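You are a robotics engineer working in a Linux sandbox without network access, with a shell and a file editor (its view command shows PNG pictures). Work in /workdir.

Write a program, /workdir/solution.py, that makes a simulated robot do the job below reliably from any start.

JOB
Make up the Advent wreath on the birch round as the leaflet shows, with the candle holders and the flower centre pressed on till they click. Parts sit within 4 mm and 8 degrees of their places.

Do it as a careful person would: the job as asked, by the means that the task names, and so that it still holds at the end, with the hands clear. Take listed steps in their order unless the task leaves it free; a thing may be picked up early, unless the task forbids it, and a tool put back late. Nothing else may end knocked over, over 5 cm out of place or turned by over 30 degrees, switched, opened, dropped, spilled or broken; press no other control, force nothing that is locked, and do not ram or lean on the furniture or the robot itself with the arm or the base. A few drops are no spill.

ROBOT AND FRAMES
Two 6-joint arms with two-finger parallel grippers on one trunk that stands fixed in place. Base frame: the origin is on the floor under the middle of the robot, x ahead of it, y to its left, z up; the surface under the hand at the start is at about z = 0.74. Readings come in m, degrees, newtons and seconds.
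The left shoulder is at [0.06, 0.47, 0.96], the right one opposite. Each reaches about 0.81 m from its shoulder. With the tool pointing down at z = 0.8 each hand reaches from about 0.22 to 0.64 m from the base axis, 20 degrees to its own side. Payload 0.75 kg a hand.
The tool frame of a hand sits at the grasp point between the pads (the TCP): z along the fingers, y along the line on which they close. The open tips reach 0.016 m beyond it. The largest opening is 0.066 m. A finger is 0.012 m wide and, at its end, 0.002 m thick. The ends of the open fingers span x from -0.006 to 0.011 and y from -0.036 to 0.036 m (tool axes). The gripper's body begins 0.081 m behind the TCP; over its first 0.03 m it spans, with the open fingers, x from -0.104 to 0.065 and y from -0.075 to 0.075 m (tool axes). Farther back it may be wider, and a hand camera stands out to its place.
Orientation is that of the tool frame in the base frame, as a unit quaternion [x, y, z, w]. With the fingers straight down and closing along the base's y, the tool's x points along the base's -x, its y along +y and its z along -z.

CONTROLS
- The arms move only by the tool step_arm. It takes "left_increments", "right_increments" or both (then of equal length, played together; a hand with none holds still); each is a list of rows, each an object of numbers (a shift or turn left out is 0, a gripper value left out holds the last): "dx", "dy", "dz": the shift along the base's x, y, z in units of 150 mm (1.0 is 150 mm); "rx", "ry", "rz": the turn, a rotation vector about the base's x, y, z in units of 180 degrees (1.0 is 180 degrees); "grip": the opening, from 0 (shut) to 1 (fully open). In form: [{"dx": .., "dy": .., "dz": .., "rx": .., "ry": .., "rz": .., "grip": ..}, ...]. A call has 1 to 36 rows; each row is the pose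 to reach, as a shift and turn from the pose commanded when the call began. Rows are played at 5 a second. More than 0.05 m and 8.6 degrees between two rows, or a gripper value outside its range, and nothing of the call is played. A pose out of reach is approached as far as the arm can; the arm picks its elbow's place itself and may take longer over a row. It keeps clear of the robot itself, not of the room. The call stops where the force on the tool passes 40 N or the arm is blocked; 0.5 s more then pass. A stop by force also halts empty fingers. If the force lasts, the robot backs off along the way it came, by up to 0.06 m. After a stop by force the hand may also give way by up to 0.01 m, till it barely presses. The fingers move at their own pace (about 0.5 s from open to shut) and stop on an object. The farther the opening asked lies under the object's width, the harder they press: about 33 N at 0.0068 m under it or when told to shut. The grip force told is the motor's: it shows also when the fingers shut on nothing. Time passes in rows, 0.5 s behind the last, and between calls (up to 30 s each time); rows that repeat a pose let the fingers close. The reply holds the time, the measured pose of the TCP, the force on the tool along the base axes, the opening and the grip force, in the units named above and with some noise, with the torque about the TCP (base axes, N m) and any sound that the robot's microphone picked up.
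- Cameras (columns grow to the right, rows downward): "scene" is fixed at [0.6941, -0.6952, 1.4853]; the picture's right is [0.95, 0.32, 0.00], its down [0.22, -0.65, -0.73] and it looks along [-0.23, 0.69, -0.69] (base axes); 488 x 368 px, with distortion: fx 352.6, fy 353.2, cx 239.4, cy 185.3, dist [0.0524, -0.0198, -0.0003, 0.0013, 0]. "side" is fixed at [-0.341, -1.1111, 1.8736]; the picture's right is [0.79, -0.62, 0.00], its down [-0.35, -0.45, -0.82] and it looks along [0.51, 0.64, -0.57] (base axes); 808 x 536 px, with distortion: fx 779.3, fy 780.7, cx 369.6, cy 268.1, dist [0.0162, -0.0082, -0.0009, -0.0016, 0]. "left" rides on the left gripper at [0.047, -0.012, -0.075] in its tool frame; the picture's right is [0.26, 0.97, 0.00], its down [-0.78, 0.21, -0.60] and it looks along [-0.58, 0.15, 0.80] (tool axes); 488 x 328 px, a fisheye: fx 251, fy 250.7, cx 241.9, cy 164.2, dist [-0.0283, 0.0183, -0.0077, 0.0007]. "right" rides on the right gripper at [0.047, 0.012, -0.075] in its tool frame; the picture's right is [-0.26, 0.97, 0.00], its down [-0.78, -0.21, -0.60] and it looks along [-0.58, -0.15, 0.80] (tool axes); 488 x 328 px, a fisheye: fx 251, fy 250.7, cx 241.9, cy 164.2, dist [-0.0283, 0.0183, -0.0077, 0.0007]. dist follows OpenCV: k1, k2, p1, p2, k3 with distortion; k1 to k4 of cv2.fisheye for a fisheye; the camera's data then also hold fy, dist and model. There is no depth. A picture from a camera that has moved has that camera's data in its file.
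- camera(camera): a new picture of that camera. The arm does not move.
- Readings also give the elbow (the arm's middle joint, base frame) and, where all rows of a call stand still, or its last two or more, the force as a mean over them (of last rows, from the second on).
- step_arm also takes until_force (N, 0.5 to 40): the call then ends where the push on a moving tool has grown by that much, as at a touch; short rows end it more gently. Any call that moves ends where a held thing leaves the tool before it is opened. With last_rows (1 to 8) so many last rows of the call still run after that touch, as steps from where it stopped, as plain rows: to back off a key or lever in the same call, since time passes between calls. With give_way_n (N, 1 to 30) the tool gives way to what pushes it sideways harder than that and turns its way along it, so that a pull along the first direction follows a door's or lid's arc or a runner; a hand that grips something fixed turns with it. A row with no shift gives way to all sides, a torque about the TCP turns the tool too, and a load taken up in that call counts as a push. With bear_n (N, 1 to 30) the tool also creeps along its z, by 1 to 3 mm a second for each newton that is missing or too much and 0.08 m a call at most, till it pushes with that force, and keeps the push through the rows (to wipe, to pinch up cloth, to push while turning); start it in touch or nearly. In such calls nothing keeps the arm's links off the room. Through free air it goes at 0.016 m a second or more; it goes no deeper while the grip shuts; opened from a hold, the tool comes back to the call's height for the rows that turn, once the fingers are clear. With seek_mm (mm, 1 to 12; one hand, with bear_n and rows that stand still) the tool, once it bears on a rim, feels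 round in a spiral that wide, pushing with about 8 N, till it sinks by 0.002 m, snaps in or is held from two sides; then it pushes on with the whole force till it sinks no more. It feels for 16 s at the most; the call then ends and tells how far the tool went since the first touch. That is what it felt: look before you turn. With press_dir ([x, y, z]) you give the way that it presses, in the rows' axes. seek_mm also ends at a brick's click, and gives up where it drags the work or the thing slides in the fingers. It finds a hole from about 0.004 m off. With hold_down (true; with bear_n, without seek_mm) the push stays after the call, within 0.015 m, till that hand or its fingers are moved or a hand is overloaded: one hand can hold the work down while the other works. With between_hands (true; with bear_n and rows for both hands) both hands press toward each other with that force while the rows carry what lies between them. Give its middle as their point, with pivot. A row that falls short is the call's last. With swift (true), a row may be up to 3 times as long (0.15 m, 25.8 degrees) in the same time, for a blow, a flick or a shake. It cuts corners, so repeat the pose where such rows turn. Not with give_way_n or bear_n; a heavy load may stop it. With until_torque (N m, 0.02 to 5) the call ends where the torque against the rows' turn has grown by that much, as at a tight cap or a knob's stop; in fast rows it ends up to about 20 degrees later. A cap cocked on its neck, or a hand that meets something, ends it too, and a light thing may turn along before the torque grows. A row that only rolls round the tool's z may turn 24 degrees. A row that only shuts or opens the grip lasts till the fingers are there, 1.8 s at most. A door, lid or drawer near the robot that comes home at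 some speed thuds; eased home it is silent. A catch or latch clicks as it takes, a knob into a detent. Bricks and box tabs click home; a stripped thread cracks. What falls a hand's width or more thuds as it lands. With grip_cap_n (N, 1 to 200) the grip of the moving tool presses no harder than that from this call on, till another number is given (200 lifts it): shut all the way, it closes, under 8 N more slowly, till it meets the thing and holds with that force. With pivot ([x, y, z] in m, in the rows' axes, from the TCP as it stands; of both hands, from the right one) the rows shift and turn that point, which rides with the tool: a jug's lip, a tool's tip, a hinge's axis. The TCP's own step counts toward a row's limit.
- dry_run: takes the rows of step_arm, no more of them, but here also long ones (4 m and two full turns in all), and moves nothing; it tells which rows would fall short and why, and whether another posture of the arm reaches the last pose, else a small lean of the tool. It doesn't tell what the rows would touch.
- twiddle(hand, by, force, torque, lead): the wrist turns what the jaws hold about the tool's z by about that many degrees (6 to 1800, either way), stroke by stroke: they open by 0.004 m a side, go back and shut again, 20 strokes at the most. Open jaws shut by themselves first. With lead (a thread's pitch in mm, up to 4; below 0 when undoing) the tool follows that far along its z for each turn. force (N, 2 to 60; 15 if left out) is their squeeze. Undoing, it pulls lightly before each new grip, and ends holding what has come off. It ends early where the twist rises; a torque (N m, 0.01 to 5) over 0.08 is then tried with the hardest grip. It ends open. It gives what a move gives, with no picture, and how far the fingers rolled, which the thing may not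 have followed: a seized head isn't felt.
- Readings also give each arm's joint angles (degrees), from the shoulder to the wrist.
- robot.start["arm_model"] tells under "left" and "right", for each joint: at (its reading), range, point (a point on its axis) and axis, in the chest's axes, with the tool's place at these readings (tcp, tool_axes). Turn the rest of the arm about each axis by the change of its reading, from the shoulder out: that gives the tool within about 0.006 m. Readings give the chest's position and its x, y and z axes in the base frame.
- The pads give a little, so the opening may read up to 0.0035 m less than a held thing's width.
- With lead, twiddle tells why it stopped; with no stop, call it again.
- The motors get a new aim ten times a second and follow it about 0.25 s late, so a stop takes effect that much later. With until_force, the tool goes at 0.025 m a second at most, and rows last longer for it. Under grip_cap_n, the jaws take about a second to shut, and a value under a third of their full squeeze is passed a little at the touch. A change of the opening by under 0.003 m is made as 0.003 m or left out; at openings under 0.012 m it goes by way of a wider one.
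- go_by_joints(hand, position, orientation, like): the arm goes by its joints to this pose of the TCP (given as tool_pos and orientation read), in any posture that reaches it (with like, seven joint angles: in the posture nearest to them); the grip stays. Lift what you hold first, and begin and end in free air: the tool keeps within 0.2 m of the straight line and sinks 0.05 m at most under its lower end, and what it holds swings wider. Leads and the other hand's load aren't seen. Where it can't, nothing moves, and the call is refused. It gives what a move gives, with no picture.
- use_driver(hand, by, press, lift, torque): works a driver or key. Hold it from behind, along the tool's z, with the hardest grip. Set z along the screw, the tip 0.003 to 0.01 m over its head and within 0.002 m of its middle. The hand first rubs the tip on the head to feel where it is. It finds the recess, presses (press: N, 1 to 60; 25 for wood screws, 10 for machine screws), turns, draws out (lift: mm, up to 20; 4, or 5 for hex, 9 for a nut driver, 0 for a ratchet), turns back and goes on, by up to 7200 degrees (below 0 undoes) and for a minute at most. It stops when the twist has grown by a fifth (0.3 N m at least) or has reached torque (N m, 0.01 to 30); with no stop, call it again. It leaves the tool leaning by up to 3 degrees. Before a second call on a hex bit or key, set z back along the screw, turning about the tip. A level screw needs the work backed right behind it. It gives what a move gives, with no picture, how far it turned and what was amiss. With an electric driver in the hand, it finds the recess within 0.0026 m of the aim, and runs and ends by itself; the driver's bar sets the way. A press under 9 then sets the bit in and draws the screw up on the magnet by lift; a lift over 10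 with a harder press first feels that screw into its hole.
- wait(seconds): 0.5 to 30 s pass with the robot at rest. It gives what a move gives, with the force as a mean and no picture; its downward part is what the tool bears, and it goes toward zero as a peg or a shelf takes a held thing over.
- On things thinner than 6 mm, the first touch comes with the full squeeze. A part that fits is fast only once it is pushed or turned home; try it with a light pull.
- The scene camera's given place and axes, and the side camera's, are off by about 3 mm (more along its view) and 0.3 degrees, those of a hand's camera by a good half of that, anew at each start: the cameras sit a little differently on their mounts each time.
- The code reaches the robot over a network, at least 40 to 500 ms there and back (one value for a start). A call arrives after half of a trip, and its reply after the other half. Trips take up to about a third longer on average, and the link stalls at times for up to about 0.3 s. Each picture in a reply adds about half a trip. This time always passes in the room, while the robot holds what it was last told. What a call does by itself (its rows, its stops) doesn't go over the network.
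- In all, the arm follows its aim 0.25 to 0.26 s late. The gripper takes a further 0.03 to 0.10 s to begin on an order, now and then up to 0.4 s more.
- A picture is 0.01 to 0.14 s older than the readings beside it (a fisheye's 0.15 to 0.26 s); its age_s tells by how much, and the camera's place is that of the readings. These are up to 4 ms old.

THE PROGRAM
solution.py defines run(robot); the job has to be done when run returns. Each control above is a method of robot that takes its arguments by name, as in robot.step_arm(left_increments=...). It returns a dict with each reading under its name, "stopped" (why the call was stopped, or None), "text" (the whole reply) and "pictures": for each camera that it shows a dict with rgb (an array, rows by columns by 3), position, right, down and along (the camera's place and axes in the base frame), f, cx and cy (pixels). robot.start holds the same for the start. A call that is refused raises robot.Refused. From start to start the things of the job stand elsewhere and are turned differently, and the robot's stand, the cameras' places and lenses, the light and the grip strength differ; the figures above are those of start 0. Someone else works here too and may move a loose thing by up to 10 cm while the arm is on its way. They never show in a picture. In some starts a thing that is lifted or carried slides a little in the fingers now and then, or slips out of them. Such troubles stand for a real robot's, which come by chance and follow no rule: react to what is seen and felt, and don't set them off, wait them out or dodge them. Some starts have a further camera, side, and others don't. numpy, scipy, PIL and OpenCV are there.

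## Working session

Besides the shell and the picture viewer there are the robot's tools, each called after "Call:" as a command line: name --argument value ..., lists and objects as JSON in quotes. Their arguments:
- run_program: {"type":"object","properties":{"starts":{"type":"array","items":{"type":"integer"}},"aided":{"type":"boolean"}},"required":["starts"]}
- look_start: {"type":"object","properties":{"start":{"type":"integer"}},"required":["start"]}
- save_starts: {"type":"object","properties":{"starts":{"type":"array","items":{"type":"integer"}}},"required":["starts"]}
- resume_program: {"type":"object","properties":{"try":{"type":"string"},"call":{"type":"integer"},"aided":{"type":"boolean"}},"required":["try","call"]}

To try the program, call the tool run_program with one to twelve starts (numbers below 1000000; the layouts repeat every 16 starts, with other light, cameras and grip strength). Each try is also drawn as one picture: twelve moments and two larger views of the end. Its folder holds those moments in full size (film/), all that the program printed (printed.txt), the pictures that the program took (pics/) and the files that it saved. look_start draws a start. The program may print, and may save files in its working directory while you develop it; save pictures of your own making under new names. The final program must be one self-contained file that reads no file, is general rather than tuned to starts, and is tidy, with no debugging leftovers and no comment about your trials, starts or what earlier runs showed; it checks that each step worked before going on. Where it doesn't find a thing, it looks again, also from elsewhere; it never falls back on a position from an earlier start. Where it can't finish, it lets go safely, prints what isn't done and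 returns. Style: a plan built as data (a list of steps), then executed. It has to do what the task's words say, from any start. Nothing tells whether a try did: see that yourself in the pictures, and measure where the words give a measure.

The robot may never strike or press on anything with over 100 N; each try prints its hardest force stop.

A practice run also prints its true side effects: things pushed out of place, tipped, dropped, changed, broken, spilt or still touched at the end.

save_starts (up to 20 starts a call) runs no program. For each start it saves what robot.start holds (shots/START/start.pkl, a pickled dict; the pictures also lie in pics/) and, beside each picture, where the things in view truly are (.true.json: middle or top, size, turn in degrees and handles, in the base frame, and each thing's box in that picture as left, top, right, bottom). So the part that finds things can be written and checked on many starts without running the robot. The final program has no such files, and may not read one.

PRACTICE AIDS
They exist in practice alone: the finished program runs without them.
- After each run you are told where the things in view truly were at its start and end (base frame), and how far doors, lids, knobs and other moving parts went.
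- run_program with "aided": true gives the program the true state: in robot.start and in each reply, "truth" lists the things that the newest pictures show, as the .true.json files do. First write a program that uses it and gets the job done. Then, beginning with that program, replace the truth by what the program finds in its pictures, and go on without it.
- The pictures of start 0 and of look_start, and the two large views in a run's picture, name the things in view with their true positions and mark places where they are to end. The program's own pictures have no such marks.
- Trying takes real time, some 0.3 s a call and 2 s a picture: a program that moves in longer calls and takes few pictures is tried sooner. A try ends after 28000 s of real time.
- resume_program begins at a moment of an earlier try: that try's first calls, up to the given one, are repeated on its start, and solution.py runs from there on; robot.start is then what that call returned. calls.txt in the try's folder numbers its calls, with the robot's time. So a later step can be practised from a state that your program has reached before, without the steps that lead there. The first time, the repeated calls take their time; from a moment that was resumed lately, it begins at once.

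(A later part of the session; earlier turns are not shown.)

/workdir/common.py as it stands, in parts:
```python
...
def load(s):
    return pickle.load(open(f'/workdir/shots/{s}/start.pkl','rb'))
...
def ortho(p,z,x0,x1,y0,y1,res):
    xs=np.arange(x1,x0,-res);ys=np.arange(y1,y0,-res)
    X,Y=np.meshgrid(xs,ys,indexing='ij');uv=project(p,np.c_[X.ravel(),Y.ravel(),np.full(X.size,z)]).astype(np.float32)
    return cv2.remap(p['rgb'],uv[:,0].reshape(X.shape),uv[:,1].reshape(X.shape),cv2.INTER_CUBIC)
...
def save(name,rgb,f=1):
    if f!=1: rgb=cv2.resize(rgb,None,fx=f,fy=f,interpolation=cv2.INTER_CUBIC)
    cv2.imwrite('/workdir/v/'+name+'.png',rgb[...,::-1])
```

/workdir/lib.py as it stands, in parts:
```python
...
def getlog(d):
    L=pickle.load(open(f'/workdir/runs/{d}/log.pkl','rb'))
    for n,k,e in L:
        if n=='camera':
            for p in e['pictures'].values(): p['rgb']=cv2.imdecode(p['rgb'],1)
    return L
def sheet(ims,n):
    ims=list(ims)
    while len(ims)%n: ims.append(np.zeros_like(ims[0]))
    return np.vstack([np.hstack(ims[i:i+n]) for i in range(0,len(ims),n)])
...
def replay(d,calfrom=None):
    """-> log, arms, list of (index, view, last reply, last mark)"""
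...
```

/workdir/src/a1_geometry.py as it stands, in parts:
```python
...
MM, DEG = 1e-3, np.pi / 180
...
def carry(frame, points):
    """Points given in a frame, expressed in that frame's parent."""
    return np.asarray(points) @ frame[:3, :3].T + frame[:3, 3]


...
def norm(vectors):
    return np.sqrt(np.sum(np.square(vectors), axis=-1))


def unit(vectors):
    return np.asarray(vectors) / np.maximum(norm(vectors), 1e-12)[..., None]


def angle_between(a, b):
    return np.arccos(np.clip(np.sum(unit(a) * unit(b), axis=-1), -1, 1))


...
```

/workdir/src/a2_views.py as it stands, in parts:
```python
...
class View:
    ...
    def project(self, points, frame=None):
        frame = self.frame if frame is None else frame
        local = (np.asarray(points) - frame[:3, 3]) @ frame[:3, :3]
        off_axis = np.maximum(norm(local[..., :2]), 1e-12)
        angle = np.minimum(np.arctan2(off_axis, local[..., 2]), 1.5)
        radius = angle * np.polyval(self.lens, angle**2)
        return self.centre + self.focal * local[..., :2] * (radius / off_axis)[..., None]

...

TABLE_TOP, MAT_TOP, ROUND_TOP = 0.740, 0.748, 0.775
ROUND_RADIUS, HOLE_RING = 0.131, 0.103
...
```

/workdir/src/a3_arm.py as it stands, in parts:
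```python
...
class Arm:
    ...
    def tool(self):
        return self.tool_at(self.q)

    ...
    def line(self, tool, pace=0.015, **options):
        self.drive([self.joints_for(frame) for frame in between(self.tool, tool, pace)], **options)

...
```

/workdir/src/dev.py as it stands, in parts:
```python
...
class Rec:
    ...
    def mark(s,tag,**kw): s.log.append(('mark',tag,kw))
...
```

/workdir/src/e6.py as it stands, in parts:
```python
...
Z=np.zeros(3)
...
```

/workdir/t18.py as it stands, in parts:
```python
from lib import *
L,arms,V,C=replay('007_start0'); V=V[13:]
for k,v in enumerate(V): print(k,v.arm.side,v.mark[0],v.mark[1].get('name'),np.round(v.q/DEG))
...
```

View /workdir/v/a.png

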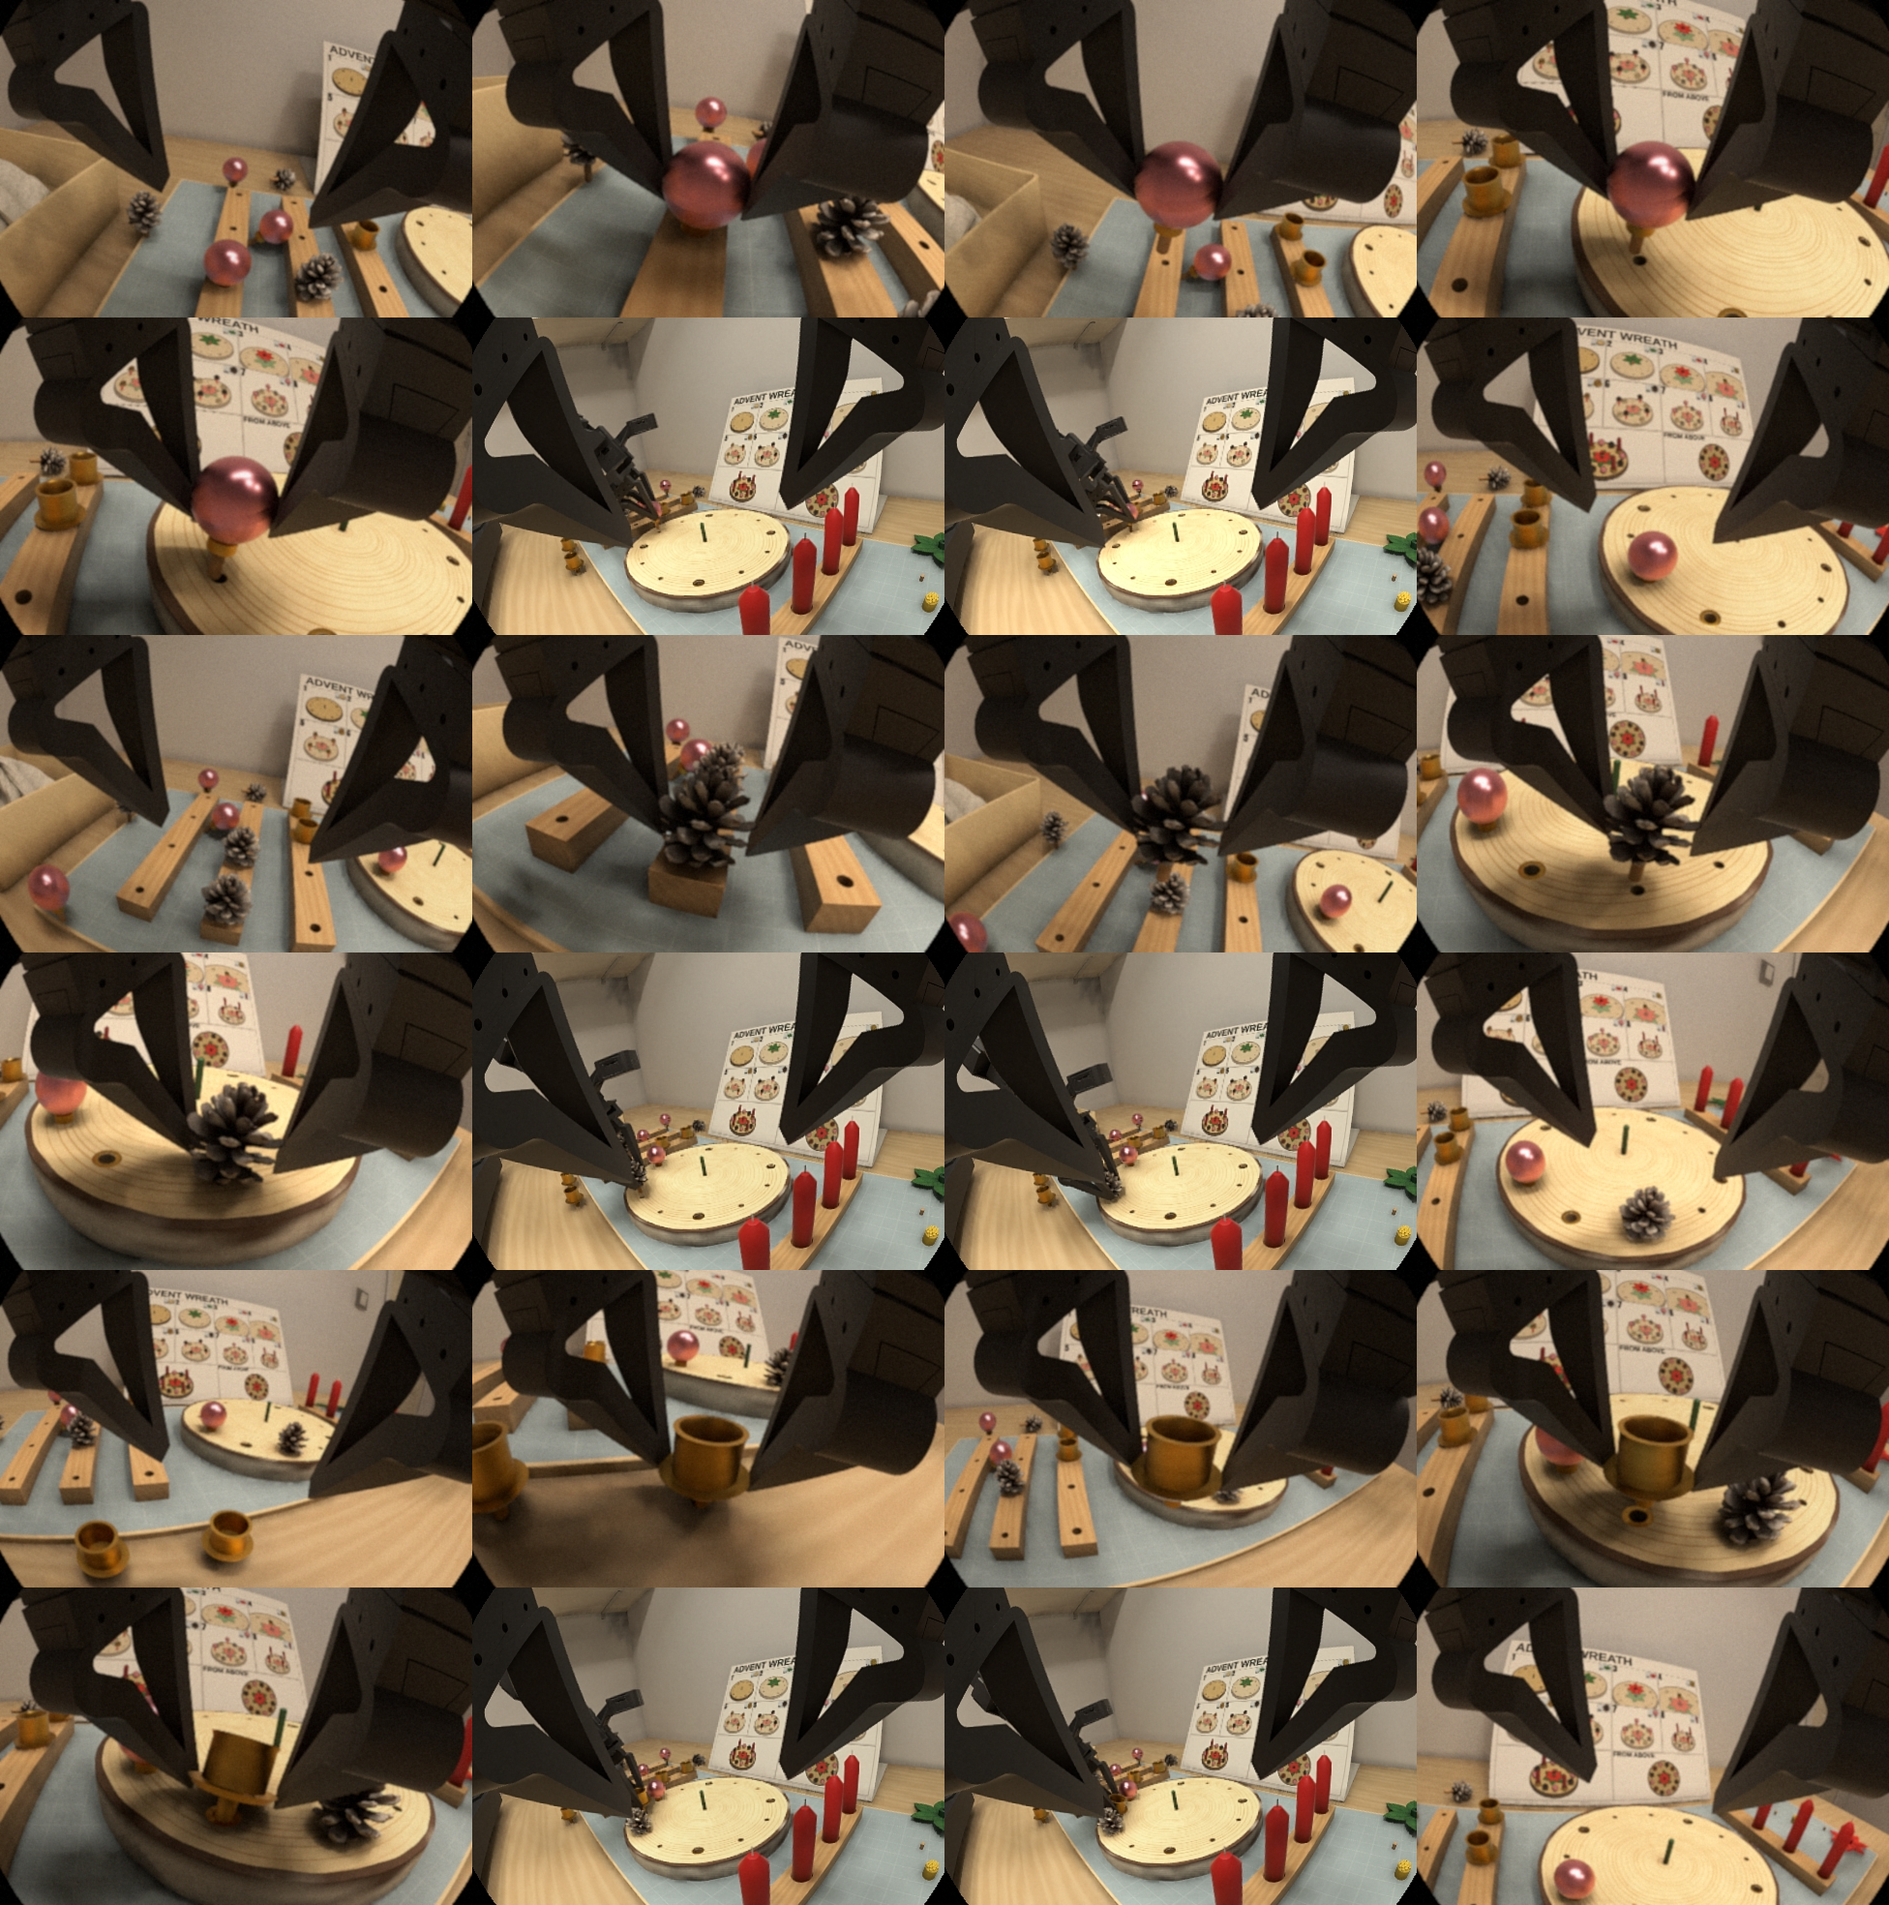

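```bash
cd /workdir && sed -i 's/0.740, 0.748, 0.775/0.740, 0.748, 0.772/' src/a2_views.py
cat > t19.py <<'E'
from lib import *
L,arms,V,C=replay('007_start0'); V=V[13:]
def side(v,foot,axis,res=.0001,h=(-.012,.062),w=.026):
    r=unit(np.cross(axis,v.eye-foot)); a=np.arange(-w,w,res); z=np.arange(h[1],h[0],-res); A,Z=np.meshgrid(a,z)
    uv=v.project(foot+A[...,None]*r+Z[...,None]*axis).astype(np.float32); im=cv2.remap(v.rgb,uv[...,0],uv[...,1],cv2.INTER_CUBIC); im=np.clip((im/255.)**.7*290,0,255).astype(np.uint8)
    for g in range(-25,26,5):
        x=int((g*MM+w)/res); cv2.line(im,(x,0),(x,8),(0,255,0),1); cv2.putText(im,str(g),(x+2,20),0,.35,(0,255,255))
    for g in range(-10,61,5):
        y=int((h[1]-g*MM)/res); cv2.line(im,(0,y),(8,y),(0,255,0),1); cv2.putText(im,str(g),(10,y+3),0,.35,(0,255,255))
        for gx in range(-25,26,5): im[y,min(int((gx*MM+w)/res),im.shape[1]-1)]=(0,255,0)
    e=v.eye-foot; print('eye el %.0f dist %.0f'%(90-angle_between(e,axis)/DEG,norm(e)/MM))
    return im
ims=[];im2=[]
for b in range(3):
    v=V[12*b+6]; tip=v.mark[1]['tip']; s=V[12*b+2]; ax=s.tool[2,:3]
    ims.append(side(v,carry(v.tool,tip),v.tool[:3,:3]@ax))
    v=V[12*b+8]; im2.append(side(v,carry(v.tool,tip),v.tool[:3,:3]@ax))
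save('a',sheet(ims+im2,3))
E
python t19.py
```

```text
eye el 44 dist 120
eye el 44 dist 120
eye el 43 dist 115
eye el 43 dist 115
eye el 40 dist 112
eye el 40 dist 112
```

View /workdir/v/a.png

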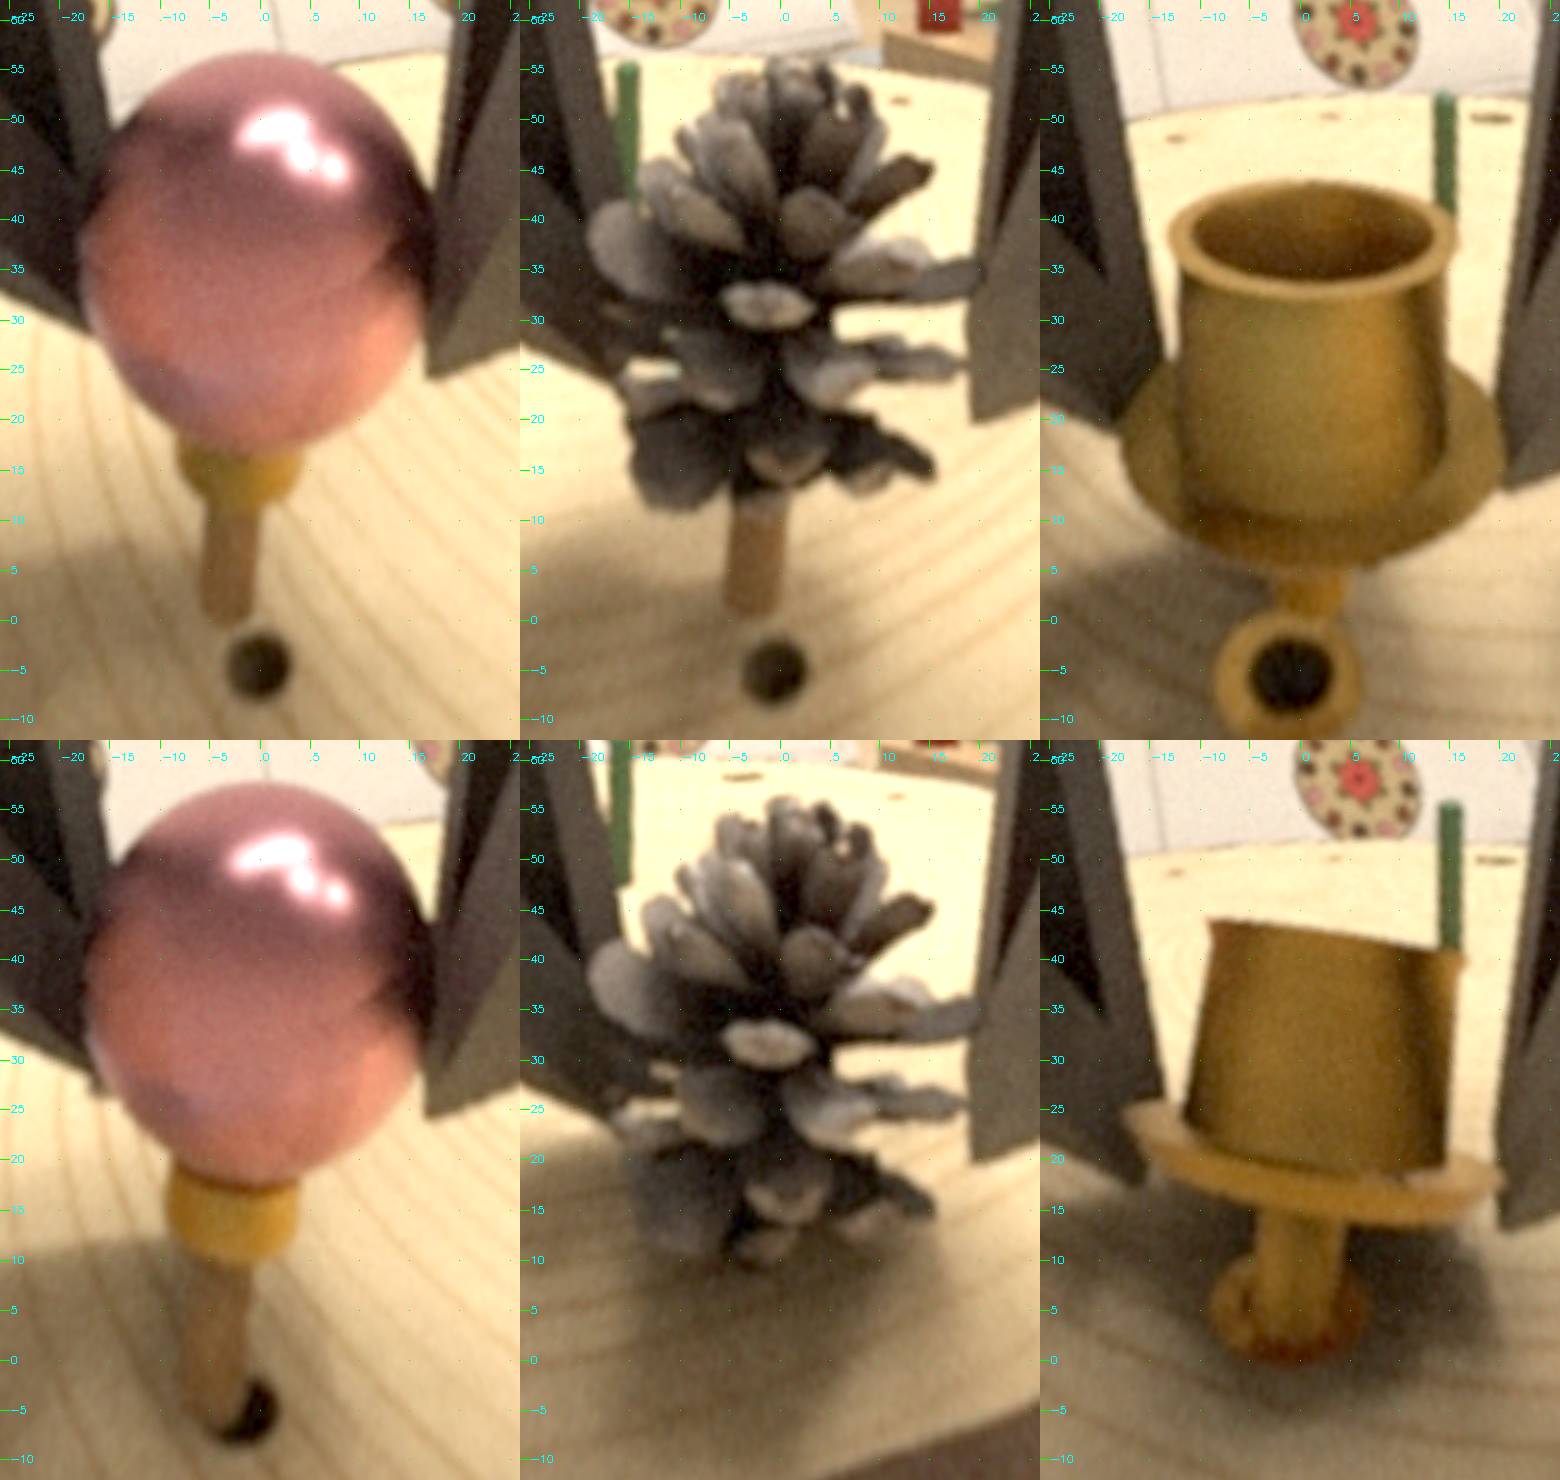

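```bash
cd /workdir
cat > t20.py <<'E'
from common import *
ims=[]
for s in (0,5,13,2):
    p=load(s)['pictures']['scene']
    ims.append(ortho(p,.748,.2,.95,-.45,.95,.003))
    im=ims[-1]
    for y in np.arange(-.4,.95,.1): c=int((.95-y)/.003); im[::6,c]=(0,0,255); cv2.putText(im,'%.1f'%y,(c,10),0,.3,(0,0,255))
    for x in np.arange(.3,.95,.1): c=int((.95-x)/.003); im[c,::6]=(0,0,255); cv2.putText(im,'%.1f'%x,(0,c),0,.3,(0,0,255))
save('a',np.vstack([np.hstack(ims[:2]),np.hstack(ims[2:])]),2)
E
python t20.py
cat > t21.py <<'E'
from lib import *
L,arms,V,C=replay('007_start0'); V=V[13:]
def orth(v,z,x0,x1,y0,y1,res):
    X,Y=np.meshgrid(np.arange(x1,x0,-res),np.arange(y1,y0,-res),indexing='ij');uv=v.project(np.stack([X,Y,np.full_like(X,z)],-1)).astype(np.float32)
    im=cv2.remap(v.rgb,uv[...,0],uv[...,1],cv2.INTER_CUBIC)
    for y in np.arange(np.ceil(y0/.02)*.02,y1-1e-4,.02): c=min(int((y1-y)/res),im.shape[1]-1); im[::6,c]=(0,0,255); cv2.putText(im,'%.0f'%(y*100),(c,10),0,.35,(0,0,255))
    for x in np.arange(np.ceil(x0/.02)*.02,x1-1e-4,.02): c=min(int((x1-x)/res),im.shape[0]-1); im[c,::6]=(0,0,255); cv2.putText(im,'%.0f'%(x*100),(0,c),0,.35,(0,0,255))
    return im
save('b',sheet([orth(V[12],.766,.38,.76,.2,.62,.0007),orth(V[3],.748,.38,.76,.2,.62,.0007),orth(V[11],.766,.38,.76,-.2,.22,.0007)],3))
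E
python t21.py
```

```text
(no output)
```

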